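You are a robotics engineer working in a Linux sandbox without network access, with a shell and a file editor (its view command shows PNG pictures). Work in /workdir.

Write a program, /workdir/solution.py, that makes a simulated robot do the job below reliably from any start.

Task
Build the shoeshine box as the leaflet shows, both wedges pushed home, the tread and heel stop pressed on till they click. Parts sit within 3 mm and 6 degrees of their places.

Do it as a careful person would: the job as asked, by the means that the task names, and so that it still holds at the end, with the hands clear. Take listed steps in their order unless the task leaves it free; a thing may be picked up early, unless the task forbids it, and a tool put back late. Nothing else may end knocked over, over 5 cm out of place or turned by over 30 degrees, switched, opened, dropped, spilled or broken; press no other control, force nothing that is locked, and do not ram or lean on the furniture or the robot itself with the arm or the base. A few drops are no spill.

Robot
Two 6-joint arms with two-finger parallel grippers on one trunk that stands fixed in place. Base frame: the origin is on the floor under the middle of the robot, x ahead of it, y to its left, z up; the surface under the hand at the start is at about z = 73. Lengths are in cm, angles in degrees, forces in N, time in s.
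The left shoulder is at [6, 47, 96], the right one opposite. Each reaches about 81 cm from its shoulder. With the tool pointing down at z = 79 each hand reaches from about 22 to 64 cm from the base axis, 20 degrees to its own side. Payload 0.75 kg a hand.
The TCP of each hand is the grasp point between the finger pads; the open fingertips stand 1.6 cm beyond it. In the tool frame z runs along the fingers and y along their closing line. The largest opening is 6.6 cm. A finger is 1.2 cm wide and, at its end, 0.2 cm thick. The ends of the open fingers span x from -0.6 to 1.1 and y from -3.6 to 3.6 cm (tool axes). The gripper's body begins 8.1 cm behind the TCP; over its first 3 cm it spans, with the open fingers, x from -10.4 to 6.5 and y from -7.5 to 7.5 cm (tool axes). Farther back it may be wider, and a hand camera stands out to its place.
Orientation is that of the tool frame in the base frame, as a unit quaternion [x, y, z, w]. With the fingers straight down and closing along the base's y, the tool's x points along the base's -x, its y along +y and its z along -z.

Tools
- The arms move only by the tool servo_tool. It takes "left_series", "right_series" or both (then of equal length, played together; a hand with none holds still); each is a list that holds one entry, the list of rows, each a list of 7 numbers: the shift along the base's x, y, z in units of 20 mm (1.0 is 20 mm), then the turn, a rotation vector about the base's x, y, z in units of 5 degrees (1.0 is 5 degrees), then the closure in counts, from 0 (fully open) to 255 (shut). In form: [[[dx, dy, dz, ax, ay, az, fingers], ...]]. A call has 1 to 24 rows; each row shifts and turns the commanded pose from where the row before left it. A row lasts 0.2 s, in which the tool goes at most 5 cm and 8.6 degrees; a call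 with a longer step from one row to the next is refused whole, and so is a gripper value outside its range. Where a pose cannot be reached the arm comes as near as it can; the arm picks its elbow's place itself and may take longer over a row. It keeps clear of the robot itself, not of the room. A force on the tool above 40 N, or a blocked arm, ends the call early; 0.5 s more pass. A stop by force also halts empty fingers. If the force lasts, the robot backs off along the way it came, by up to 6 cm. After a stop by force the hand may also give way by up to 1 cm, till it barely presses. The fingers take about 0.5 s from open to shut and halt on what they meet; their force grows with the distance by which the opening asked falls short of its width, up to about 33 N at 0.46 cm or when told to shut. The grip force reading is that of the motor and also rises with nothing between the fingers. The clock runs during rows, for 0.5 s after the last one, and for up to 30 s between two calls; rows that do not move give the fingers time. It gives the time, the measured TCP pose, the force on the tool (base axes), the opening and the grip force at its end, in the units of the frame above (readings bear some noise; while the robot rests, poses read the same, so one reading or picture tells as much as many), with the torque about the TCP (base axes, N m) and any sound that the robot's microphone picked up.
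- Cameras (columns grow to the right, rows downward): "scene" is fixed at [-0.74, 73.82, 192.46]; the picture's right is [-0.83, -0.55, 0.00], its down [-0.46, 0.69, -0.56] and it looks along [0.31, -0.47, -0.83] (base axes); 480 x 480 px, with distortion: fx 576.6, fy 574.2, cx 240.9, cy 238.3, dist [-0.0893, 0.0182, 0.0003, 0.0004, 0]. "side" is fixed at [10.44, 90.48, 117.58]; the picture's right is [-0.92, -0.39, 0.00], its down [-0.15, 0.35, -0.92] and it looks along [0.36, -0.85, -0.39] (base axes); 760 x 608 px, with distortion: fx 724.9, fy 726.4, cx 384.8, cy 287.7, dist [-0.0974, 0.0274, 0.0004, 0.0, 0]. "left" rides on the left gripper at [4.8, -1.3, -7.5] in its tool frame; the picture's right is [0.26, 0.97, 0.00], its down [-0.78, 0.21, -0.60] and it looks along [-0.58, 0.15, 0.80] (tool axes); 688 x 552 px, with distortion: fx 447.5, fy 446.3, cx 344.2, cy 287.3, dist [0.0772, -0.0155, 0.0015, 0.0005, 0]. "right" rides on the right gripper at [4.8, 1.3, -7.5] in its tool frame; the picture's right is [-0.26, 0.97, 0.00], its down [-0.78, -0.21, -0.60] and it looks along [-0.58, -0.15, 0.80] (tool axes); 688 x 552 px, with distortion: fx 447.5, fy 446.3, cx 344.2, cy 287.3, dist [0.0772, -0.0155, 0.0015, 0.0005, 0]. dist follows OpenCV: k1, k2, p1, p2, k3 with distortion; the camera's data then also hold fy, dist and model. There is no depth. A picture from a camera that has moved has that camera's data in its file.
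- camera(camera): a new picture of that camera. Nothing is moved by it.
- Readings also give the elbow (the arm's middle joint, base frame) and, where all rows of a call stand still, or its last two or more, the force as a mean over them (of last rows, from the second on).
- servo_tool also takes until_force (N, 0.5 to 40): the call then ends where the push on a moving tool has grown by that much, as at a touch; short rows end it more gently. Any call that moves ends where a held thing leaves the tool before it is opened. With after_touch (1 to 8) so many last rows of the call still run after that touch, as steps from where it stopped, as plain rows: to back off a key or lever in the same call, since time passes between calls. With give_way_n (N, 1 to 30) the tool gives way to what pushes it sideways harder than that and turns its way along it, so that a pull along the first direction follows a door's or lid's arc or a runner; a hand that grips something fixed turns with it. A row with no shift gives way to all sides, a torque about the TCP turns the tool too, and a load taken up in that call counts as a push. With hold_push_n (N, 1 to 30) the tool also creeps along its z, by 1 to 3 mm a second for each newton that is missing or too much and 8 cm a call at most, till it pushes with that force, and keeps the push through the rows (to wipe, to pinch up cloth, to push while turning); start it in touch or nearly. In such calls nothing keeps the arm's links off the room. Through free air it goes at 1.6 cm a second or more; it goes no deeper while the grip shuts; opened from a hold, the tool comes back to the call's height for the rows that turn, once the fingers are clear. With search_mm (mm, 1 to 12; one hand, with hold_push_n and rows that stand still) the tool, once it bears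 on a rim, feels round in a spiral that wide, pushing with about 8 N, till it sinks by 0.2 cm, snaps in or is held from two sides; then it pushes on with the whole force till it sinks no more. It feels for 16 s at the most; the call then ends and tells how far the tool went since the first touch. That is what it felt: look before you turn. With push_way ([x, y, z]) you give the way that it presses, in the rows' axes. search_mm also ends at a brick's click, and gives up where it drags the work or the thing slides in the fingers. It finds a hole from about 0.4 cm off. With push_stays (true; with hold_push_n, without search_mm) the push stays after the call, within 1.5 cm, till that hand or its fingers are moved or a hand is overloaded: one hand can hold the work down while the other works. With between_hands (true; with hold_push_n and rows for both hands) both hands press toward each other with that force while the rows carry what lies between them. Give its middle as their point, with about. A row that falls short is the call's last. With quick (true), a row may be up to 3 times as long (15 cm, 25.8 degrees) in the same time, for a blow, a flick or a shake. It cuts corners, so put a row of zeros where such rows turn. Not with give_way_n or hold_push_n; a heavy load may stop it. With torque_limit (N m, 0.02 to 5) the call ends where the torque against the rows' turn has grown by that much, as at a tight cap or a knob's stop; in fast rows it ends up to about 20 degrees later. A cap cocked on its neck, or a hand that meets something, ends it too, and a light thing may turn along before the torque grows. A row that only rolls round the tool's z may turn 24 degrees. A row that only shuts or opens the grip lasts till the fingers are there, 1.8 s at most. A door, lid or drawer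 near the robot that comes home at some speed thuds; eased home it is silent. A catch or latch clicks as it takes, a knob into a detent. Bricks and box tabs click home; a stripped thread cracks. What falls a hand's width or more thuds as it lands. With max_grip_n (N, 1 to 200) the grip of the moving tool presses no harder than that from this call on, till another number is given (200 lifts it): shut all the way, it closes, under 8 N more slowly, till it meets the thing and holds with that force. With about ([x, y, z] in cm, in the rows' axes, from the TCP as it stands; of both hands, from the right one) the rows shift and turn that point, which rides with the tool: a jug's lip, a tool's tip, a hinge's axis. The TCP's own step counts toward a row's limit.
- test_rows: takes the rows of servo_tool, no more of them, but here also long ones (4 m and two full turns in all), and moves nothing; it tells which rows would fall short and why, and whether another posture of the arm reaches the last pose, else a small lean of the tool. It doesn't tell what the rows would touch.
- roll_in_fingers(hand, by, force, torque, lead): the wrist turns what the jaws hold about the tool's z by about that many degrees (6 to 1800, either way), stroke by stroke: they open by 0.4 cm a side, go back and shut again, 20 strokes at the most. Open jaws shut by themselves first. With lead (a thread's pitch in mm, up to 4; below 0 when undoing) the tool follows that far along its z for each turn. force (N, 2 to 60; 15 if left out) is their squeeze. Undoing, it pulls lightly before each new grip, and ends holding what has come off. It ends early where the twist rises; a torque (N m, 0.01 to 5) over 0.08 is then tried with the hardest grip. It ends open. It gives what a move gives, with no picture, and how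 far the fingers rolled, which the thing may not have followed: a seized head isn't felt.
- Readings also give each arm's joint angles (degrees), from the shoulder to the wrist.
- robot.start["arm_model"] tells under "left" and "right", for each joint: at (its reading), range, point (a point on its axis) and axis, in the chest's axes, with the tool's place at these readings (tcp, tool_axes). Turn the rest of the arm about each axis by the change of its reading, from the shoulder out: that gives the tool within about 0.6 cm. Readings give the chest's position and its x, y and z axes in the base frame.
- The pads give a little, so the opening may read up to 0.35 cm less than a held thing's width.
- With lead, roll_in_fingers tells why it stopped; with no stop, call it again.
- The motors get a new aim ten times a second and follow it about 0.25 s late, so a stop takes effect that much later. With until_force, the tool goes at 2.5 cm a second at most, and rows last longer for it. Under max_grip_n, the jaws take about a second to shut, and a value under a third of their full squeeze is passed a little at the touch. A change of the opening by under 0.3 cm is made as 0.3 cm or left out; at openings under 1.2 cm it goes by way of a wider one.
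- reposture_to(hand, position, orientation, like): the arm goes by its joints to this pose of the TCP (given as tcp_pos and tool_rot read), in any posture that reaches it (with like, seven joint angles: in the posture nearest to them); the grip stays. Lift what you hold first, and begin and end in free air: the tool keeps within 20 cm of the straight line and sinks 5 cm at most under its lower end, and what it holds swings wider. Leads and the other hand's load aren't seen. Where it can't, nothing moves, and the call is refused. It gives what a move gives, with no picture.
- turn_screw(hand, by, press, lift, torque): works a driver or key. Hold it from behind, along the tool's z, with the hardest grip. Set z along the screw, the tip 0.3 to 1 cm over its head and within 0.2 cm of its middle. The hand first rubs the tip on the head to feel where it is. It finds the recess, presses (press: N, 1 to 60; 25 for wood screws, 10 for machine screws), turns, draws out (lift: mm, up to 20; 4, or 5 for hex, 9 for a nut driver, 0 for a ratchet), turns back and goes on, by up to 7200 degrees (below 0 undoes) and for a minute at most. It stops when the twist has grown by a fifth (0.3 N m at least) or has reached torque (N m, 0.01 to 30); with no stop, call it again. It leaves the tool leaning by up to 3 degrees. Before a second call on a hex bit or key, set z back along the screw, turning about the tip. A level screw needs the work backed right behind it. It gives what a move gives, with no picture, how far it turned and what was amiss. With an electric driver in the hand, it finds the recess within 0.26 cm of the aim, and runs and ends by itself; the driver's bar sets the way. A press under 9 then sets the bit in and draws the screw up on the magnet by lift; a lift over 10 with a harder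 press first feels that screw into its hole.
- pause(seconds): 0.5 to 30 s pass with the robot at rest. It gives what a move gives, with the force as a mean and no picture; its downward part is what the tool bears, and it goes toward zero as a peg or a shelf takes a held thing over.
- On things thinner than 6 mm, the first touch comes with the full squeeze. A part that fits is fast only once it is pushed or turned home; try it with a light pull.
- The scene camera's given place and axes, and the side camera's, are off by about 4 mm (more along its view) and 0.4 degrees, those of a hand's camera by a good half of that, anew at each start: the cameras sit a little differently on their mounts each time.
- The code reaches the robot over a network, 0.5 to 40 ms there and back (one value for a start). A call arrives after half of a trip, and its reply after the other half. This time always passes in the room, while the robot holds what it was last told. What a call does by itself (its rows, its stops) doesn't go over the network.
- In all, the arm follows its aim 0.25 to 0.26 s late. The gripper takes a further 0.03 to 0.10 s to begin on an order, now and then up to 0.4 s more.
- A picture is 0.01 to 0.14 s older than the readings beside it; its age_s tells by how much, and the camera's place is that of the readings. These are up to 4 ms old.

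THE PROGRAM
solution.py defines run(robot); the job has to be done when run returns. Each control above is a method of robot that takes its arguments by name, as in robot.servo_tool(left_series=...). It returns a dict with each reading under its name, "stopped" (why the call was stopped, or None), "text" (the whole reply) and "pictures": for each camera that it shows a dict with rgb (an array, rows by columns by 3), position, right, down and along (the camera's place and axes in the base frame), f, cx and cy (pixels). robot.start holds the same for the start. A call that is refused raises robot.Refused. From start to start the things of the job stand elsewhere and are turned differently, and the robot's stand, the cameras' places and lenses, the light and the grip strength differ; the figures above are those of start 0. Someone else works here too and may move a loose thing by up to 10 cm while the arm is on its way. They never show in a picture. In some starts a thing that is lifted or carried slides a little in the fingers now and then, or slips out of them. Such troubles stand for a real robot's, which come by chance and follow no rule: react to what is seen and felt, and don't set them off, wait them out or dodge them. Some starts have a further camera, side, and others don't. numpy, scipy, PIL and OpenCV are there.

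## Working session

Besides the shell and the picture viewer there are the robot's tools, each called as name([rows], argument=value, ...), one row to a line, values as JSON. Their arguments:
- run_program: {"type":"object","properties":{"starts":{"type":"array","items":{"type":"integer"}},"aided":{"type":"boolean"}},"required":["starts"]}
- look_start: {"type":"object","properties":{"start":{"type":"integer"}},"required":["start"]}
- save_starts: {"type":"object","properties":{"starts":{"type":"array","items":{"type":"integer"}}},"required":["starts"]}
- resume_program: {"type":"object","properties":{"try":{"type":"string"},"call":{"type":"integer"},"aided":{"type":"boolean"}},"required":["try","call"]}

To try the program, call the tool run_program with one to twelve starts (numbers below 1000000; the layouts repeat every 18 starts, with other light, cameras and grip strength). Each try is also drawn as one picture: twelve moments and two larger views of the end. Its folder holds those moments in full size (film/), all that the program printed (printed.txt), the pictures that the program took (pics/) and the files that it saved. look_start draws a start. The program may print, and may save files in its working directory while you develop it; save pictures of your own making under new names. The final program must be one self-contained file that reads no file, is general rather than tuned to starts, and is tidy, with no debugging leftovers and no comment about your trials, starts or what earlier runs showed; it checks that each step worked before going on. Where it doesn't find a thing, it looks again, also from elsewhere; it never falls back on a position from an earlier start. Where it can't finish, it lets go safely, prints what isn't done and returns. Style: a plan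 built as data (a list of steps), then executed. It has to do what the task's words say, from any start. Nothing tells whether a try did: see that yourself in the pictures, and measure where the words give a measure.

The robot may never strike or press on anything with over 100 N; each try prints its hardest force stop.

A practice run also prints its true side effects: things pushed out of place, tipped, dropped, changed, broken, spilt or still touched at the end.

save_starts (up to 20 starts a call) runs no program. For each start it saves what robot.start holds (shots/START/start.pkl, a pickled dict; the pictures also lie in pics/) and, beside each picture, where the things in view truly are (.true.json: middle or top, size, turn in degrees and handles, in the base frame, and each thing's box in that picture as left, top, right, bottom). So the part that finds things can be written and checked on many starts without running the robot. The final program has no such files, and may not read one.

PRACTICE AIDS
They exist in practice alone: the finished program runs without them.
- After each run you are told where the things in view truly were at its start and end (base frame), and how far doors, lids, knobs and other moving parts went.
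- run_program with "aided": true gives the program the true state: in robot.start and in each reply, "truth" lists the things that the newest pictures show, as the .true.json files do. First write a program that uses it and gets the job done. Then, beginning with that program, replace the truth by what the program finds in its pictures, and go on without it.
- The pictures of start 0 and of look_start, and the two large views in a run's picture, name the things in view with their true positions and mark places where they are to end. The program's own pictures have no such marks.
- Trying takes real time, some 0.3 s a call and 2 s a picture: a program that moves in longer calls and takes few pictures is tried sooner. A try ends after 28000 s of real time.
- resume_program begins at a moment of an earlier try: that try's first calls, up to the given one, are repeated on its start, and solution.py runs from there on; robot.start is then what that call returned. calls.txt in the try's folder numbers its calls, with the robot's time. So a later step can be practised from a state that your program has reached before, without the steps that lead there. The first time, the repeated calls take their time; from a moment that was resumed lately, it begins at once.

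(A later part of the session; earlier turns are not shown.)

```bash
cd /workdir; wc -l src/*.py dev/*.py; ls runs
```

```text
   162 src/00_geometry.py
   189 src/10_parts.py
    68 src/15_body.py
   331 src/20_vision.py
   273 src/25_finding.py
   144 src/30_motion.py
   227 src/40_planning.py
   228 src/50_workshop.py
   186 src/55_making_room.py
   162 src/60_assembly.py
     4 dev/build.py
    36 dev/hooks.py
   101 dev/kin.py
    70 dev/lab.py
    16 dev/logw.py
    39 dev/sfm.py
    20 dev/sheet.py
    19 dev/views.py
  2275 total
002_start0
003_start0
003_start17
004_start17
005_start17
006_start0
006_start17
007_start0
007_start1
007_start2
007_start3
007_start4
007_start5
007_start6
007_start7
007_start8
008_start10
008_start11
008_start12
008_start13
008_start14
008_start15
008_start16
008_start17
008_start9
009_start3
010_start0
010_start17
011_start17
012_start17
```

```bash
cd /workdir; cat src/00_geometry.py src/10_parts.py src/15_body.py
```

```text
"""Builds the shoeshine box of the leaflet with two arms and their hand cameras.

Lengths are in cm and angles in degrees, poses are 4 x 4 matrices in the base frame.
"""
import copy
import itertools
from dataclasses import dataclass, field
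from functools import cached_property

import cv2
import numpy as np
from scipy.ndimage import distance_transform_edt
from scipy.optimize import least_squares
from scipy.spatial import ConvexHull, cKDTree
from scipy.spatial.transform import Rotation

# ---------------------------------------------------------------- geometry

X, Y, Z = np.eye(3)
TABLE = 73.0


class Trouble(Exception):
    """A step did not come out as it should."""


def unit(v):
    v = np.asarray(v, float)
    return v / np.maximum(np.linalg.norm(v, axis=-1, keepdims=True), 1e-12)


def turn(axis, angle):
    """Rotation matrices about one axis, for any array of angles."""
    a = np.radians(np.asarray(angle, float))[..., None, None]
    k = np.cross(np.eye(3), axis)
    return np.eye(3) + np.sin(a) * k + (1 - np.cos(a)) * (k @ k)


def spin(vector):
    return turn(unit(vector), np.linalg.norm(vector))


def spin_of(rotation):
    return Rotation.from_matrix(rotation).as_rotvec(degrees=True)


def frame(rotation=np.eye(3), place=(0, 0, 0)):
    rotation, place = np.asarray(rotation, float), np.asarray(place, float)
    pose = np.zeros(np.broadcast_shapes(rotation.shape[:-2], place.shape[:-1]) + (4, 4))
    pose[..., :3, :3], pose[..., :3, 3], pose[..., 3, 3] = rotation, place, 1
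    return pose


def at(x=0.0, y=0.0, z=0.0, yaw=0.0):
    return frame(turn(Z, yaw), np.stack(np.broadcast_arrays(x, y, z), -1))


def inverse(pose):
    back = np.swapaxes(pose[..., :3, :3], -1, -2)
    return frame(back, -(back @ pose[..., :3, 3:])[..., 0])


def carry(pose, points):
    return np.asarray(points, float) @ np.swapaxes(pose[..., :3, :3], -1, -2) + (
        pose[:3, 3] if pose.ndim == 2 else pose[..., None, :3, 3])


def shifted(pose, shift):
    return frame(place=shift) @ pose


def nudged(pose, twist):
    """The pose after a shift (first three) and a turn about its own origin (last three), in base axes."""
    return frame(spin(twist[3:]) @ pose[:3, :3], pose[:3, 3] + twist[:3])


def twist_to(start, end):
    return np.r_[end[:3, 3] - start[:3, 3], spin_of(end[:3, :3] @ start[:3, :3].T)]


def apart(start, end):
    twist = twist_to(start, end)
    return np.linalg.norm(twist[:3]), np.linalg.norm(twist[3:])


def between(start, end, step=1.0, angle=3.0):
    """Poses along the straight way from start (left out) to end."""
    twist, (far, turned) = twist_to(start, end), apart(start, end)
    count = int(max(far / step, turned / angle)) + 1
    return np.array([nudged(start, twist * k / count) for k in range(1, count + 1)])


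def heading(pose):
    return np.degrees(np.arctan2(pose[1, 0], pose[0, 0]))


def wrapped(angle, period=360):
    return (angle + period / 2) % period - period / 2


# ---------------------------------------------------------------- kinematics

SIDES = {"left": -1, "right": 1}
UPPER_ARM, FOREARM, HAND, CRANK = 30.585, 30.0, 19.972, 11.228
FLANGE = turn(Y, 90)
FAULTS = np.array([1.5, 0.6, 0.6, 3.5, 2.5, 3.5, 0.1, 0.2, 0.15, 0.25, 0.4, 0.15, 0.15, 0.15, 0.2, 0.2, 0.2])


class Linkage:
    """An arm's kinematics, from joint readings to true poses.

    Its fault holds what the readings do not show, each in units of its usual size (FAULTS): the offsets
    of the six joints, shift and tilt of the arm's base, and shift and turn of its camera.
    """

    def __init__(self, side, fault=np.zeros(len(FAULTS))):
        self.side, self.sign, self.fault = side, SIDES[side], fault
        self.offsets, shift, tilt, lens_shift, lens_turn = np.split(fault * FAULTS, [6, 9, 11, 14])
        self.base = frame(spin([*tilt, 0]), shift + (6, -47 * self.sign, 96))
        self.shoulder, self.lens = self.base[:3, 3], frame(spin(lens_turn), lens_shift)

    def chain(self, q):
        """Tool pose, and a point on and the direction of each joint's axis."""
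        s, q = self.sign, q + self.offsets
        waist = self.base[:3, :3] @ turn(Z, s * q[..., 0])
        elbow = self.shoulder + (waist @ turn(Y, q[..., 1] + CRANK))[..., 2] * UPPER_ARM
        fore = waist @ turn(Y, q[..., 1] + q[..., 2] - 90)
        wrist = elbow + fore[..., 0] * FOREARM
        bent = fore @ turn(X, s * q[..., 3]) @ turn(Y, q[..., 4])
        tool = frame(bent @ turn(X, s * q[..., 5]) @ FLANGE, wrist + bent[..., 0] * HAND)
        base = np.broadcast_to(self.shoulder, elbow.shape)
        axes = [s * waist[..., 2], waist[..., 1], waist[..., 1], s * fore[..., 0], bent[..., 1], s * bent[..., 0]]
        return tool, np.stack([base, base, elbow, wrist, wrist, wrist], -2), np.stack(axes, -2)

    def forward(self, q):
        return self.chain(q)[0]

    def solve(self, tool):
        """Joint angles for tool poses, elbow up and wrist bent down; NaN where the arm is too short."""
        s, tool = self.sign, inverse(self.base) @ tool
        wrist = tool[..., :3, 3] - HAND * tool[..., :3, 2]
        cosine = ((wrist ** 2).sum(-1) - UPPER_ARM ** 2 - FOREARM ** 2) / (2 * UPPER_ARM * FOREARM)
        bend = np.arccos(np.where(np.abs(cosine) <= 1, cosine, np.nan))
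        lean = (np.arctan2(np.hypot(wrist[..., 0], wrist[..., 1]), wrist[..., 2])
                - np.arctan2(FOREARM * np.sin(bend), UPPER_ARM + FOREARM * cosine))
        swing = np.arctan2(wrist[..., 1], wrist[..., 0])
        fore = turn(Z, np.degrees(swing)) @ turn(Y, np.degrees(lean + bend) - 90)
        m = np.swapaxes(fore, -1, -2) @ tool[..., :3, :3] @ FLANGE.T
        angles = [s * swing, lean, bend, s * np.arctan2(m[..., 1, 0], -m[..., 2, 0]),
                  np.arccos(np.clip(m[..., 0, 0], -1, 1)), s * np.arctan2(m[..., 0, 1], m[..., 0, 2])]
        return np.degrees(np.stack(angles, -1)) + [0, -CRANK, CRANK, 0, 0, 0] - self.offsets

    def twists(self, q, point):
        """How a point that rides with the tool shifts and turns for one degree of each joint (6 x 6)."""
        _, pivots, axes = self.chain(q)
        return np.vstack([np.radians(np.cross(axes, point - pivots)).T, axes.T])

    def levers(self, q, camera):
        """How the camera, which has this pose, shifts and turns with each unit of the fault."""
        eye, tilts = camera[:3, 3], np.array([X, Y])
        tilting = np.c_[np.radians(np.cross(tilts, eye - self.shoulder)), tilts].T
        return np.c_[self.twists(q, eye), np.eye(6, 3), tilting, np.kron(np.eye(2), camera[:3, :3])] * FAULTS


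# ---------------------------------------------------------------- the kit

UPRIGHT = frame(turn(X, 90))
GRAIN, HALO = 0.1, 4.0


class Prism:
    """Outlines (the first with the solid inside, the others holes) drawn out along z, with an optional round edge."""

    def __init__(self, loops, low, high, pose=frame(), radius=0.0, spacing=0.35):
        loops = [np.asarray(loop, float) for loop in loops]
        turning = [cv2.contourArea(loop.astype(np.float32), True) > 0 for loop in loops]
        self.loops = [loop if (k == 0) == turning[k] else loop[::-1] for k, loop in enumerate(loops)]
        self.low, self.high, self.pose, self.radius, self.spacing = low, high, pose, radius, spacing
        self.starts = np.vstack(self.loops)
        self.ends = np.vstack([np.roll(loop, -1, 0) for loop in self.loops])
        self.box = np.array([np.r_[loops[0].min(0), low], np.r_[loops[0].max(0), high]])
        self.corner = self.box[0, :2] - HALO
        solid = np.zeros(((np.ptp(self.box, axis=0)[1::-1] + 2 * HALO) / GRAIN).astype(int), np.uint8)
        cv2.fillPoly(solid, [np.round((loop - self.corner) / GRAIN * 16).astype(np.int32) for loop in loops], 1, shift=4)
        outside, inside = (cv2.distanceTransform(m, cv2.DIST_L2, 5) for m in (1 - solid, solid))
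        self.field = (outside - np.maximum(inside - 1, 0)) * GRAIN

    def edges(self):
        """Rows of point, direction, the two faces' normals, length, radius, and whether the edge is sharp."""
        rows = []

        def add(start, end, first, second, sharp):
            length = np.linalg.norm(end - start)
            count = max(1, round(length / self.spacing))
            rows.extend(np.r_[start + (end - start) * (k + 0.5) / count, unit(end - start), first, second,
                              length / count, self.radius, sharp and not self.radius] for k in range(count))

        for loop in self.loops:
            steps = np.roll(loop, -1, 0) - loop
            normals = unit(np.c_[steps[:, 1], -steps[:, 0], np.zeros(len(loop))])
            for point, step, normal, before in zip(loop, steps, normals, np.roll(normals, 1, 0)):
                add(np.r_[point, self.high], np.r_[point + step, self.high], normal, Z, True)
                add(np.r_[point, self.low], np.r_[point + step, self.low], normal, -Z, True)
                add(np.r_[point, self.low], np.r_[point, self.high], normal, before, normal @ before < 0.8)
        rows = np.array(rows)
        rows[:, :12] = (rows[:, :12].reshape(-1, 3) @ self.pose[:3, :3].T).reshape(-1, 12)
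        rows[:, :3] += self.pose[:3, 3]
        return rows

    def distance(self, points):
        """Signed distance of points given in the frame of the part."""
        p = carry(inverse(self.pose), points)
        cell = np.round((p[:, :2] - self.corner) / GRAIN).astype(int)
        kept = np.clip(cell, 0, np.array(self.field.shape[::-1]) - 1)
        flat = self.field[kept[:, 1], kept[:, 0]] + np.abs(cell - kept).max(1) * GRAIN
        tall = np.maximum(self.low - p[:, 2], p[:, 2] - self.high)
        outside = np.hypot(np.maximum(flat, 0), np.maximum(tall, 0))
        return outside + np.minimum(np.maximum(flat, tall), 0) - self.radius

    def hides(self, eye, points):
        """Which of the points the prism hides from the eye, all in the frame of the part."""
        back = inverse(self.pose)
        eye = carry(back, eye)
        rays = carry(back, points) - eye + 1e-9
        walls = np.sort((self.box[None] - eye) / rays[:, None], 1)
        enter, leave = np.maximum(walls[:, 0].max(1), 0), np.minimum(walls[:, 1].min(1), 1)
        hidden = enter < leave
        ray = rays[hidden, :2]
        a, b = self.starts - eye[:2], self.ends - eye[:2]
        side_a, side_b = (ray[:, :1] * c[:, 1] - ray[:, 1:] * c[:, 0] for c in (a, b))
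        crossing = (side_a > 0) != (side_b > 0)
        where = (a[:, 0] * b[:, 1] - a[:, 1] * b[:, 0]) / np.where(crossing, side_b - side_a, 1)
        before = (crossing & (where < enter[hidden, None] + 1e-9)).sum(1)
        within = (crossing & (where < leave[hidden, None])).sum(1) - before
        hidden[hidden] = (before % 2 == 1) | (within > 0)
        return hidden


def oblong(length, width, x=0.0, y=0.0):
    return np.array([(1, -1), (1, 1), (-1, 1), (-1, -1)]) * (length / 2, width / 2) + (x, y)


def disc(diameter, x=0.0, y=0.0, sides=16):
    a = np.arange(sides) * 2 * np.pi / sides
    return np.c_[np.cos(a), np.sin(a)] * diameter / (1 + np.cos(np.pi / sides)) + (x, y)


def mirrored(half, axis=0):
    half = np.array(half, float)
    return np.vstack([half, half[::-1] * ((-1, 1), (1, -1))[axis]])


def notch(x, width, mouth, depth, lead=0.15):
    """A notch in an outline that runs toward +x along its lower edge, or toward -x along its upper edge."""
    s = np.sign(depth)
    w, c = s * width / 2, s * lead
    return [(x - w - c, mouth), (x - w, mouth + c), (x - w, mouth + depth),
            (x + w, mouth + depth), (x + w, mouth + c), (x + w + c, mouth)]


def board(half, thickness, holes=()):
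    return [Prism([mirrored(half), *holes], -thickness / 2, thickness / 2, UPRIGHT)]


def peg(diameter, low, high, x=0.0):
    return Prism([disc(diameter - 0.2, x)], low + 0.1, high - 0.1, radius=0.1, spacing=0.15)


class Kind:
    """A sort of thing: its shape as it sits in the box, its colour, the rolls about its x with which it
    can lie, and the turns that leave it the same: about its z, and over about its x."""

    def __init__(self, name, prisms, colour=None, rolls=(0,), turns=(0, 180), over=(0,), count=1):
        self.name, self.prisms, self.colour, self.count = name, prisms, colour, count
        self.rests = [turn(X, roll) for roll in rolls]
        self.edges = np.vstack([prism.edges() for prism in prisms])
        points = self.edges[:, :3] + unit(self.edges[:, 6:9] + self.edges[:, 9:12]) * self.edges[:, 13:14]
        self.skin = points[np.unique(np.round(points / 0.6), axis=0, return_index=True)[1]]
        self.hull = points[ConvexHull(points).vertices]
        self.middle, self.half = (points.min(0) + points.max(0)) / 2, np.ptp(points, axis=0) / 2
        self.reach = np.linalg.norm(points - self.middle, axis=1).max()
        centre = frame(place=self.middle)
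        self.twins = np.array([centre @ frame(turn(X, b) @ turn(Z, a)) @ inverse(centre) for b in over for a in turns])

    def distance(self, points):
        return np.min([prism.distance(points) for prism in self.prisms], 0)

    def resting(self, rotation, height=TABLE):
        """The pose with this turn in which it lies at a height, its middle over the origin."""
        place = -rotation @ self.middle
        return frame(rotation, (place[0], place[1], height - (self.hull @ rotation[2]).min()))


SOLE = [(-9.2, 0.95), (-8.9, 1.55), (-8.5, 2.0), (-8, 2.3), (-7, 2.53), (-6, 2.6), (-5, 2.6), (-4, 2.53), (-3, 2.35),
        (-2, 2.1), (-1, 2.0), (0, 2.05), (1, 2.2), (2, 2.45), (3, 2.7), (4, 2.85), (5, 2.9), (6, 2.8), (7, 2.5),
        (8, 1.95), (9.2, 0.9)]
TREAD_END = [(1.9, -2.2), (2.5, -2.04), (2.94, -1.6), (3.1, -1.0), (3.1, 1.0), (2.94, 1.6), (2.5, 2.04), (1.9, 2.2)]

FLOOR = Kind("floor", [Prism([oblong(28, 16), oblong(1.32, 7.15, 11.5), oblong(1.32, 7.15, -11.5)], 0, 1.7)], "brown")
END = Kind("end board", board(
    [(3.35, -1.2), (3.5, -1.05), (3.5, 0), (8, 0), (8, 6.85), *notch(6.2, 1.0, 6.85, -3.5, 0.2), (4.75, 6.85),
     (2.75, 13.4), (1.5, 13.4), (1.5, 17.4), (1.2, 17.7)], 1.2, [oblong(1.1, 1.3, 0, 15.4)]), "tan", (0, 90), count=2)
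SIDE = Kind("side board", board(
    [*notch(11.5, 1.32, 0, 3.5), (14, 0), (14, 7), *notch(3.8, 1.0, 7, -3.5)], 0.9), "red", (0, 90, 180), count=2)
DIVIDER = Kind("divider", board([*notch(6.2, 1.0, 0, 3.5), (8, 0), (8, 7)], 0.9), "tan", (0, 90, 180), count=2)
BRIDGE = Kind("bridge", [Prism(
    [mirrored([(15.7, -2.75), (16.5, -1.95), (16.5, 1.95), (15.7, 2.75)]), oblong(1.4, 3.15, 11.5),
     oblong(1.4, 3.15, -11.5), disc(1.32, 5), disc(1.32, -5)], 0, 1.4)], "brown", (0, 90), over=(0, 180))
WEDGE = Kind("wedge", [Prism(
    [[(-2.8, 0), (2.8, 0), (2.8, 0.6), (2.65, 0.77), (-2.8, 1.55)]], -0.5, 0.5, UPRIGHT, spacing=0.15)],
    "red", (0, 90, -90, 180), (0,), count=2)
PILLAR = Kind("pillar", [
    peg(1.2, -1.0, 4.6), Prism([disc(2.4, sides=24)], 0.5, 3.1, spacing=0.2),
    Prism([disc(3.0, sides=32)], 0, 0.5), Prism([disc(3.0, sides=32)], 3.1, 3.6)],
    "tan", (0, 90), range(0, 360, 15), (0, 180), 2)
FOOTREST = Kind("footrest", [Prism(
    [mirrored(SOLE, 1), disc(1.27, 5), disc(1.27, -5), disc(0.55, 2.8), disc(0.55, 7.2),
     disc(0.55, -7.6, 1.3), disc(0.55, -7.6, -1.3)], 0, 1.2)], "grey", turns=(0,), over=(0, 180))
TREAD = Kind("tread", [Prism([mirrored(TREAD_END)], 0, 0.7, spacing=0.2),
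                       peg(0.5, -0.8, 0.2, 2.2), peg(0.5, -0.8, 0.2, -2.2)], "black", (0, 180))
HEEL = Kind("heel stop", [Prism([oblong(3.6, 1.0)], 0.2, 1.2, radius=0.2, spacing=0.15),
                          peg(0.5, -0.8, 0.2, 1.3), peg(0.5, -0.8, 0.2, -1.3)], "brass", (90, 180, 0))
RACK = Kind("rack", [Prism([oblong(16, 31)], 0, 3.2)])
TRAY = Kind("fittings board", [Prism([oblong(20, 17), disc(1.32, -6, 5.5), disc(1.32, 2, 5.5)], 0, 1.4),
                               Prism([oblong(2.7, 2.7, -4.5, -4)], 1.4, 2.4), Prism([oblong(1.9, 1.6, 5.5, -4)], 1.4, 2.4)],
            "grey", turns=(0,))
PLATFORM = Kind("platform", [Prism([oblong(14, 120, 11.2)], 78.3, 83.3, spacing=20)])


@dataclass(eq=False)
class Thing:
    kind: Kind
    pose: np.ndarray
    seat: np.ndarray = field(default=None, repr=False)

    @property
    def middle(self):
        return carry(self.pose, self.kind.middle)

    def distance(self, points):
        return self.kind.distance(carry(inverse(self.pose), points))

    @property
    def skin(self):
        return carry(self.pose, self.kind.skin)


def stocked_rack():
    """The rack with the six boards that stand in it at first."""
    boards = zip((SIDE, SIDE, DIVIDER, DIVIDER, END, END), np.arange(-2.5, 3) * 5.4)
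    return [Thing(kind, at(0, y, 0.8) @ kind.resting(np.eye(3))) for kind, y in boards] + [Thing(RACK, at(z=TABLE))]


# ---------------------------------------------------------------- the robot's own shape

TIP = 1.7
FINGER_LEVELS = np.array([(TIP, -0.35, 0.8, 0.0, 0.2), (-3.9, -2.35, 2.8, 0.5, 2.7),
                          (-4.6, -2.5, 2.95, 0.6, 2.9), (-7.0, -1.7, 2.1, 1.0, 2.9)])


def finger_points(heights, grown=0.0):
    """Corners of one finger's cross sections, with y counted outward from its pad."""
    rows = [[np.interp(-z, -FINGER_LEVELS[:, 0], column) for column in FINGER_LEVELS.T] for z in heights]
    return np.array([(x, y, z + grown) for z, x0, x1, y0, y1 in rows
                     for x in (x0 - grown, (x0 + x1) / 2, x1 + grown) for y in (y0 - grown / 2, y1 + grown)])


FINGER_SKIN = finger_points([TIP, 1.1, 0.5, -0.2, -1.0, -1.9, -2.9, -3.9, -4.6, -5.8])
FINGER_SHADE = np.unique(ConvexHull(finger_points(FINGER_LEVELS[:, 0], 0.2)).equations.round(4), axis=0)
HAND_BALLS = np.array(
    [(x, y, -8.3, 1.5) for x in (-2.1, -0.5, 1.2) for y in np.linspace(-6.4, 6.4, 7)]
    + [(3.6, 1.3, -8.5, 1.1), (5.5, 1.3, -8.0, 1.5), (-0.6, 0, -11.6, 3.0), (-0.3, 0, -15.5, 3.4), (0, 0, -20, 3.8),
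       (-4.5, 0, -12.2, 2.0), (-7.6, 0, -12.2, 2.9), (-9.6, 0, -11.2, 2.9)])


def hand_balls(side, opening):
    """Balls (x, y, z, radius) in the tool frame that stand for the fingers and the hand."""
    finger = np.c_[FINGER_SKIN, np.zeros(len(FINGER_SKIN))] + np.multiply.outer(opening, [(0, 0.5, 0, 0)])
    hand = np.broadcast_to(HAND_BALLS * (1, SIDES[side], 1, 1) + (0, 0, 0, 0.3), np.shape(opening) + HAND_BALLS.shape)
    return np.concatenate([finger, finger * (1, -1, 1, 1), hand], -2)


def link_balls(linkage, q):
    """Balls (x, y, z, radius) in the base frame that stand for the upper arm and the forearm."""
    pivots = linkage.chain(q)[1]
    steps = np.linspace(0.15, 1, 6)[:, None]
    spans = [pivots[..., k, None, :] * (1 - steps) + pivots[..., k + 1, None, :] * steps for k in (1, 2)]
    centres = np.concatenate(spans, -2)
    return np.concatenate([centres, np.full(centres.shape[:-1] + (1,), 4.0)], -1)


class Posture:
    """An arm as it truly stands."""

    def __init__(self, linkage, q, opening):
        self.linkage, self.q, self.opening, self.tool = linkage, q, opening, linkage.forward(q)

    def balls(self):
        hand = HAND_BALLS * (1, self.linkage.sign, 1, 1)
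        return np.vstack([np.c_[carry(self.tool, hand[:, :3]), hand[:, 3]], link_balls(self.linkage, self.q)])

    def hides(self, eye, points, own):
        hidden = np.zeros(len(points), bool)
        back = inverse(self.tool)
        for s in (1, -1):
            start, ends = (carry(back, p) * (1, s, 1) - Y * self.opening / 2 for p in (eye, points))
            here, there = (p @ FINGER_SHADE[:, :3].T + FINGER_SHADE[:, 3] for p in (start, ends))
            outer = here > 0
            with np.errstate(divide="ignore", invalid="ignore"):
                enter = np.where(there[:, outer] < 0, here[outer] / (here - there)[:, outer], 2).max(1)
                leave = np.where(there[:, ~outer] > 0, here[~outer] / (here - there)[:, ~outer], 1).min(1)
            hidden |= enter < leave
        if not own:
            balls, rays = self.balls(), points - eye
            length = np.linalg.norm(rays, axis=1, keepdims=True)
            along = rays / length @ (balls[:, :3] - eye).T
            off = ((balls[:, :3] - eye) ** 2).sum(1) - along ** 2
            hidden |= ((off < (balls[:, 3] + 0.4) ** 2) & (along > 0) & (along < length)).any(1)
        return hidden
```

```bash
cd /workdir; cat src/20_vision.py
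```

```text
# ---------------------------------------------------------------- pictures

VIEW_SPREAD = np.array([0.03] * 3 + [0.08] * 3)
STAND = Thing(PLATFORM, frame())


class View:
    """One picture of a hand camera, with the joint readings and openings of both arms."""

    def __init__(self, side, picture, readings, calibration):
        self.side, self.readings, self.rgb = side, readings, picture["rgb"]
        self.matrix = np.array([[picture["f"], 0, picture["cx"]], [0, picture["fy"], picture["cy"]], [0, 0, 1]])
        self.dist = np.array(picture["dist"], float)
        axes = Rotation.from_matrix(np.c_[picture["right"], picture["down"], picture["along"]]).as_matrix()
        self.mount = inverse(Linkage(side).forward(readings[side][0])) @ frame(axes, picture["position"])
        self.drift = {}
        self.calibrate(calibration)

    def imagined(self, readings, calibration):
        """The view that this camera would have at other readings."""
        view = copy.copy(self)
        view.readings, view.drift = readings, {}
        view.calibrate(calibration)
        return view

    def calibrate(self, calibration):
        self.arms = {side: Posture(calibration[side], *reading) for side, reading in self.readings.items()}
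        self.pose = self.arms[self.side].tool @ self.mount @ calibration[self.side].lens

    @property
    def eye(self):
        return self.pose[:3, 3]

    def levers(self):
        """How the camera shifts and turns with the faults of both arms."""
        arm = self.arms[self.side]
        return np.hstack([arm.linkage.levers(arm.q, self.pose) * (side == self.side) for side in SIDES])

    def project(self, points):
        """Pixels, and whether they lie in the picture."""
        p = carry(inverse(self.pose), points)
        x, y = (np.clip(p[..., k] / np.maximum(p[..., 2], 0.1), -1.3, 1.3) for k in (0, 1))
        k1, k2, p1, p2, k3 = self.dist
        r = x * x + y * y
        gain = 1 + r * (k1 + r * (k2 + r * k3))
        u = self.matrix[0, 0] * (x * gain + 2 * p1 * x * y + p2 * (r + 2 * x * x)) + self.matrix[0, 2]
        v = self.matrix[1, 1] * (y * gain + p1 * (r + 2 * y * y) + 2 * p2 * x * y) + self.matrix[1, 2]
        rows, columns = self.rgb.shape[:2]
        return np.stack([u, v], -1), (p[..., 2] > 2) & (u > 3) & (u < columns - 4) & (v > 3) & (v < rows - 4)

    def rays(self, pixels):
        flat = cv2.undistortPoints(np.array(pixels, float)[:, None], self.matrix, self.dist)[:, 0]
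        return np.c_[flat, np.ones(len(flat))]

    def shows(self, points, things=()):
        """Which points are in the picture and hidden neither by the robot nor by the things."""
        shown = self.project(points)[1]
        for side, arm in self.arms.items():
            shown[shown] = ~arm.hides(self.eye, points[shown], side == self.side)
        for thing in [STAND, *things]:
            rays, centre = points[shown] - self.eye, thing.middle - self.eye
            near = shown.copy()
            near[shown] = np.linalg.norm(np.cross(unit(rays), centre), axis=1) < thing.kind.reach
            back = inverse(thing.pose)
            for prism in thing.kind.prisms if near.any() else ():
                shown[near] &= ~prism.hides(carry(back, self.eye), carry(back, points[near]))
        return shown

    @cached_property
    def open_pixels(self):
        """A mask of the picture that leaves out the robot."""
        rows, columns = self.rgb.shape[:2]
        grid = np.stack(np.meshgrid(np.arange(4, columns, 8), np.arange(4, rows, 8)), -1)
        points = carry(self.pose, self.rays(grid.reshape(-1, 2)) * 200)
        hidden = STAND.kind.prisms[0].hides(self.eye, points)
        for side, arm in self.arms.items():
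            hidden |= arm.hides(self.eye, points, side == self.side)
        hidden = cv2.dilate(hidden.reshape(grid.shape[:2]).astype(np.uint8), np.ones((3, 3)))
        return cv2.resize(1 - hidden, (columns, rows), interpolation=cv2.INTER_NEAREST)


def sample(image, pixels):
    pixels = np.asarray(pixels, np.float32)
    flat = pixels.reshape(-1, pixels.shape[-2], 2)
    values = cv2.remap(image, flat, None, cv2.INTER_LINEAR, borderMode=cv2.BORDER_REPLICATE)
    return values.reshape(pixels.shape[:-1] + image.shape[2:])


def linkages(faults):
    return {side: Linkage(side, fault) for side, fault in zip(SIDES, np.reshape(faults, (2, -1)))}


def matched_spots(views):
    """Rows of two views' numbers and their rays to a spot that both show."""
    finder, spots = cv2.SIFT_create(1200, contrastThreshold=0.008, edgeThreshold=8), []
    for view in views:
        grey = cv2.GaussianBlur(cv2.cvtColor(view.rgb, cv2.COLOR_RGB2GRAY), (0, 0), 0.8)
        keys, marks = finder.detectAndCompute(grey, view.open_pixels)
        rays = view.rays([np.array(key.pt) - 0.25 for key in keys])
        ways = rays @ view.pose[:3, :3].T
        ground = view.eye + ways * ((TABLE - view.eye[2]) / np.minimum(ways[:, 2:], -0.05))
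        spots.append((rays, np.sqrt(marks / marks.sum(1, keepdims=True)), ground))
    pairs = []
    for i, j in itertools.combinations(range(len(views)), 2):
        (rays_i, marks_i, ground_i), (rays_j, marks_j, ground_j) = spots[i], spots[j]
        if np.linalg.norm(np.median(ground_i, 0) - np.median(ground_j, 0)) > 40:
            continue
        alike = marks_i @ marks_j.T
        own, best = np.arange(len(alike)), alike.argmax(1)
        first, mutual = alike[own, best], alike.argmax(0)[best] == own
        alike[own, best] = 0
        good = mutual & (1 - first < 0.6 * (1 - alike.max(1))) & (np.linalg.norm(ground_i - ground_j[best], axis=1) < 18)
        pairs += [np.r_[i, j, rays_i[k], rays_j[best[k]]] for k in own[good][np.argsort(-first[good])][:60]]
    if len(pairs) < 100:
        raise Trouble("the pictures have too little in common")
    return np.array(pairs)


def meetings(poses, pairs):
    """Where the rays of matched spots meet, by what angle they miss each other, and the sine of their angle."""
    first, second = pairs[:, :2].T.astype(int)
    a, b = (np.einsum("nij,nj->ni", poses[k, :3, :3], pairs[:, c:c + 3]) for k, c in ((first, 2), (second, 5)))
    base = poses[second, :3, 3] - poses[first, :3, 3]
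    across_a, across_b, normal = np.cross(base, b), np.cross(base, a), np.cross(a, b)
    points = poses[first, :3, 3] + a * ((across_a * normal).sum(1) / (normal ** 2).sum(1))[:, None]
    miss = (a * across_a).sum(1) / np.sqrt((across_a ** 2 + across_b ** 2).sum(1))
    return points, miss, np.linalg.norm(np.cross(unit(a), unit(b)), axis=1)


def calibrate_by_texture(views, pairs):
    """The linkages of both arms that make the rays to matched spots meet."""
    left = np.array([view.side == "left" for view in views])[:, None, None]
    q, mounts = np.array([view.readings[view.side][0] for view in views]), np.array([view.mount for view in views])

    def misses(faults, scale):
        poses = np.where(left, *(linkage.forward(q) @ mounts @ linkage.lens for linkage in linkages(faults).values()))
        miss = views[0].matrix[0, 0] * meetings(poses, pairs)[1]
        return np.r_[0.5 * np.sign(miss) * np.sqrt(np.log1p((miss / scale) ** 2)), faults]

    faults = np.zeros(2 * len(FAULTS))
    for scale in (12, 3, 1):
        faults = least_squares(misses, faults, args=(scale,), max_nfev=8).x
    return linkages(faults)


# ---------------------------------------------------------------- fitting shapes to edges

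PEAKS = 4


def spread(pose=frame(), shift=(0.1, 0.1, 0.1), tilt=(0.5, 0.5, 0.5)):
    """A matrix that maps six unit errors to a twist, with the given sizes along the axes of a pose."""
    return np.kron(np.eye(2), pose[:3, :3]) * np.r_[shift, tilt]


def lying(shift, yaw, lift=0.05, tilt=0.2):
    return spread(frame(), (shift, shift, lift), (tilt, tilt, yaw))


@dataclass(eq=False)
class Group:
    """Things that are fitted as one rigid body. The fit fills in how well the pictures bear them out."""
    things: list
    spread: np.ndarray
    pivot: np.ndarray = None
    support: float = 0.0
    seen: float = 0.0


def outline(view, thing, things, most):
    """Points of the thing's edges that the view shows, their directions, and their weights."""
    if thing in view.drift:
        then = Thing(thing.kind, view.drift[thing] @ thing.pose)
        thing, things = then, [then if other is thing else other for other in things]
    rows = thing.kind.edges
    eye = carry(inverse(thing.pose), view.eye)
    sight = unit(eye - rows[:, :3])
    facing = np.stack([(rows[:, k:k + 3] * sight).sum(1) for k in (6, 9)])
    rim = (facing[0] > 0) != (facing[1] > 0)
    kept = rim | ((rows[:, 14] > 0) & (facing.min(0) > 0.1))
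    rows, sight, rim = rows[kept], sight[kept], rim[kept]
    outward, across = unit(rows[:, 6:9] + rows[:, 9:12]), np.cross(rows[:, 3:6], sight)
    across_unit = unit(across) * np.sign((across * outward).sum(1, keepdims=True))
    points = carry(thing.pose, rows[:, :3] + across_unit * rows[:, 13:14])
    pixels = rows[:, 12] * np.linalg.norm(across, axis=1) * view.matrix[0, 0] / np.linalg.norm(points - view.eye, axis=1)
    probes = points + 0.04 * outward @ thing.pose[:3, :3].T
    shown = np.flatnonzero(view.shows(probes, things) & (probes[:, 2] > TABLE - 0.1))
    stride = len(shown) // most + 1
    shown = shown[::stride]
    weight = np.minimum(pixels[shown] * stride / 4, 1) * np.where(rim[shown], 1, 0.5)
    return points[shown], rows[shown, 3:6] @ thing.pose[:3, :3].T, weight


def edge_peaks(image, pixels, normals, width):
    """Offsets along each normal of the strongest edges that run across it, and their strengths from 0 to 1."""
    steps = np.arange(-width - 1, width + 1.1, 0.5)
    tangents = normals[:, ::-1] * (1, -1)
    line = pixels[:, None] + steps[:, None] * normals[:, None]
    left, middle, right = (sample(image, line + k * tangents[:, None]) for k in (-1.2, 0, 1.2))
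    profile = (left + middle + right) / 3
    across = ((profile[:, 2:] - profile[:, :-2]) ** 2).sum(-1)
    along = ((left - right)[:, 1:-1] ** 2).sum(-1) / 2.4 ** 2
    slope = np.sqrt(across)
    before, here, after = slope[:, :-2], slope[:, 1:-1], slope[:, 2:]
    clean = np.maximum(across - 5 * along - 3, 0)[:, 1:-1] ** 0.5
    strength = np.where((here > before) & (here >= after), clean / (clean + 5), 0)
    offset = steps[2:-2] + 0.25 * (after - before) / np.maximum(2 * here - before - after, 1e-6)
    order = np.argsort(-strength, 1)[:, :PEAKS]
    strength = np.take_along_axis(strength, order, 1)
    return np.where(strength > 0, np.take_along_axis(offset, order, 1), 99), strength


class Evidence:
    """For edge points of the groups in all views: where edges lie near them, and how the unknowns move them."""

    def __init__(self, views, groups, things, view_spreads, width, most):
        columns = 6 * (len(groups) + len(views))
        parts = []
        for v, view in enumerate(views):
            found = [(g, *outline(view, thing, things, most)) for g, group in enumerate(groups) for thing in group.things]
            owner = np.concatenate([np.full(len(f[1]), f[0]) for f in found])
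            points, ways, weight = (np.concatenate([f[k] for f in found]) for k in (1, 2, 3))
            if len(points) == 0:
                continue
            pixels = view.project(points)[0]
            flow = np.stack([view.project(points + 0.01 * axis)[0] - pixels for axis in (X, Y, Z)], -1) * 100
            normals = unit(np.einsum("nij,nj->ni", flow, ways))[:, ::-1] * (1, -1)
            pull = np.einsum("ni,nij->nj", normals, flow)
            pivots = np.array([group.pivot for group in groups])[owner]
            of_group, of_view = (np.c_[pull, np.radians(np.cross(points - p, pull))] for p in (pivots, view.eye))
            of_group = np.einsum("ni,nij->nj", of_group, np.array([group.spread for group in groups])[owner])
            image = cv2.GaussianBlur(view.rgb.astype(np.float32), (0, 0), 0.6)
            parts.append((owner, np.full(len(owner), len(groups) + v), of_group, -of_view @ view_spreads[v], weight,
                          *edge_peaks(image, pixels, normals, width)))
        if not parts:
            parts = [(np.zeros(0, int),) * 2 + (np.zeros((0, 6)),) * 2 + (np.zeros(0),) + (np.zeros((0, PEAKS)),) * 2]
        self.group, self.view, self.of_group, self.of_view, self.weight, self.offset, self.strength = (
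            np.concatenate(column) for column in zip(*parts))
        self.columns = columns

    def moved(self, x):
        return (self.of_group * x[self.group]).sum(1) + (self.of_view * x[self.view]).sum(1)

    def match(self, moved, blur, rows=slice(None)):
        """For each point, the miss to the edge that suits it best, and how well that one suits."""
        miss = self.offset[rows] - moved[..., None]
        suits = self.strength[rows] / (1 + (miss / blur) ** 2) ** 2
        best = suits.argmax(-1)[..., None]
        return np.take_along_axis(miss, best, -1)[..., 0], np.take_along_axis(suits, best, -1)[..., 0]

    def search(self, x, block, blur, random):
        """Tries many values for the six unknowns of one group or view, polishes the best and keeps the winner."""
        rows = np.flatnonzero((self.group == block) | (self.view == block))
        rows = rows[::len(rows) // 400 + 1]
        if len(rows) < 8:
            return
        lever = np.where(self.group[rows, None] == block, self.of_group[rows], self.of_view[rows]).astype(np.float32)
        rest, weight = self.moved(x)[rows] - lever @ x[block], self.weight[rows]
        loose = np.linalg.norm(lever, axis=0) > 0.7 * np.sqrt(len(rows))
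        if not loose.any():
            return

        def scores(tries, width):
            return self.match(rest + tries @ lever.T, width, rows)[1] @ weight - 0.01 * weight.sum() * (tries ** 2).sum(1)

        tries = np.vstack([x[block], np.where(loose, random.normal(0, 1.1, (60 * loose.sum() ** 2, 6)), x[block])])
        tries = np.vstack([tries[:1], tries[np.argsort(-scores(tries, 2 * blur))[:12]]])
        for width in blur * np.array([2, 2, 1.5, 1.5, 1, 1]):
            miss, suits = self.match(rest + tries @ lever.T, width, rows)
            weighted = (suits * weight / width ** 2)[..., None] * lever
            normal = np.swapaxes(weighted, 1, 2) @ lever + np.eye(6)
            tries = tries + np.linalg.solve(normal, (np.einsum("tni,tn->ti", weighted, miss) - tries)[..., None])[..., 0]
        x[block] = tries[scores(tries, blur).argmax()]

    def normal_equations(self, x, blur):
        miss, suits = self.match(self.moved(x), blur)
        weight = suits * self.weight / blur ** 2 / 2
        normal, right = np.zeros((self.columns, self.columns)), np.zeros(self.columns)
        pair = self.group * self.columns + self.view
        for key in np.unique(pair):
            rows = pair == key
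            index = np.r_[6 * (key // self.columns) + np.arange(6), 6 * (key % self.columns) + np.arange(6)]
            lever = np.c_[self.of_group[rows], self.of_view[rows]]
            normal[np.ix_(index, index)] += (lever.T * weight[rows]) @ lever
            right[index] += (lever.T * weight[rows]) @ miss[rows]
        return normal, right


def fit(views, groups, things, width=12, view_spread=1.0, calibration=None, most=200):
    """Moves the groups, and a little the cameras, till the things' edges lie on edges in the pictures.

    With a calibration, that one is refined as well.
    """
    random, count = np.random.default_rng(0), len(groups)
    view_spreads = [np.diag(VIEW_SPREAD * s) for s in np.broadcast_to(view_spread, len(views))]
    for group in groups:
        if group.pivot is None:
            group.pivot = np.mean([thing.middle for thing in group.things], 0)
    prior = np.eye(6 * (count + len(views)))
    if calibration:
        levers = np.vstack([np.zeros((6 * count, 2 * len(FAULTS)))]
                           + [np.linalg.solve(scale, view.levers() / 2) for view, scale in zip(views, view_spreads)])
        prior = np.linalg.inv(prior + levers @ levers.T)
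    total = np.zeros((count + len(views), 6))
    for reach, blurs in ((width, (2.5, 2, 1.5, 1.2, 1)), (4, (1.2, 1, 0.8, 0.8, 0.8))):
        evidence = Evidence(views, groups, things, view_spreads, reach, most)
        x = np.zeros_like(total)
        for block in [*range(len(x)), *range(count)] if reach > 4 else ():
            evidence.search(x, block, 1.2, random)
        for blur in blurs:
            normal, right = evidence.normal_equations(x, blur)
            x += np.linalg.solve(normal + prior, right - prior @ (total + x).ravel()).reshape(-1, 6)
        total += x
        for group, step in zip(groups, x):
            twist = group.spread @ step
            motion = nudged(frame(place=group.pivot), twist) @ frame(place=-group.pivot)
            group.pivot = group.pivot + twist[:3]
            for thing in group.things:
                thing.pose = motion @ thing.pose
        for view, scale, step in zip(views, view_spreads, x[count:]):
            view.pose = nudged(view.pose, scale @ step)
    miss, suits = evidence.match(evidence.moved(x), 1.5)
    for g, group in enumerate(groups):
        weight = evidence.weight * (evidence.group == g)
        group.seen = weight.sum()
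        group.support = weight @ np.minimum(suits * 1.5, 1) / max(group.seen, 1)
    if calibration:
        faults = np.concatenate([linkage.fault for linkage in calibration.values()])
        calibration.update(linkages(faults + levers.T @ prior @ total.ravel() / 2))
```

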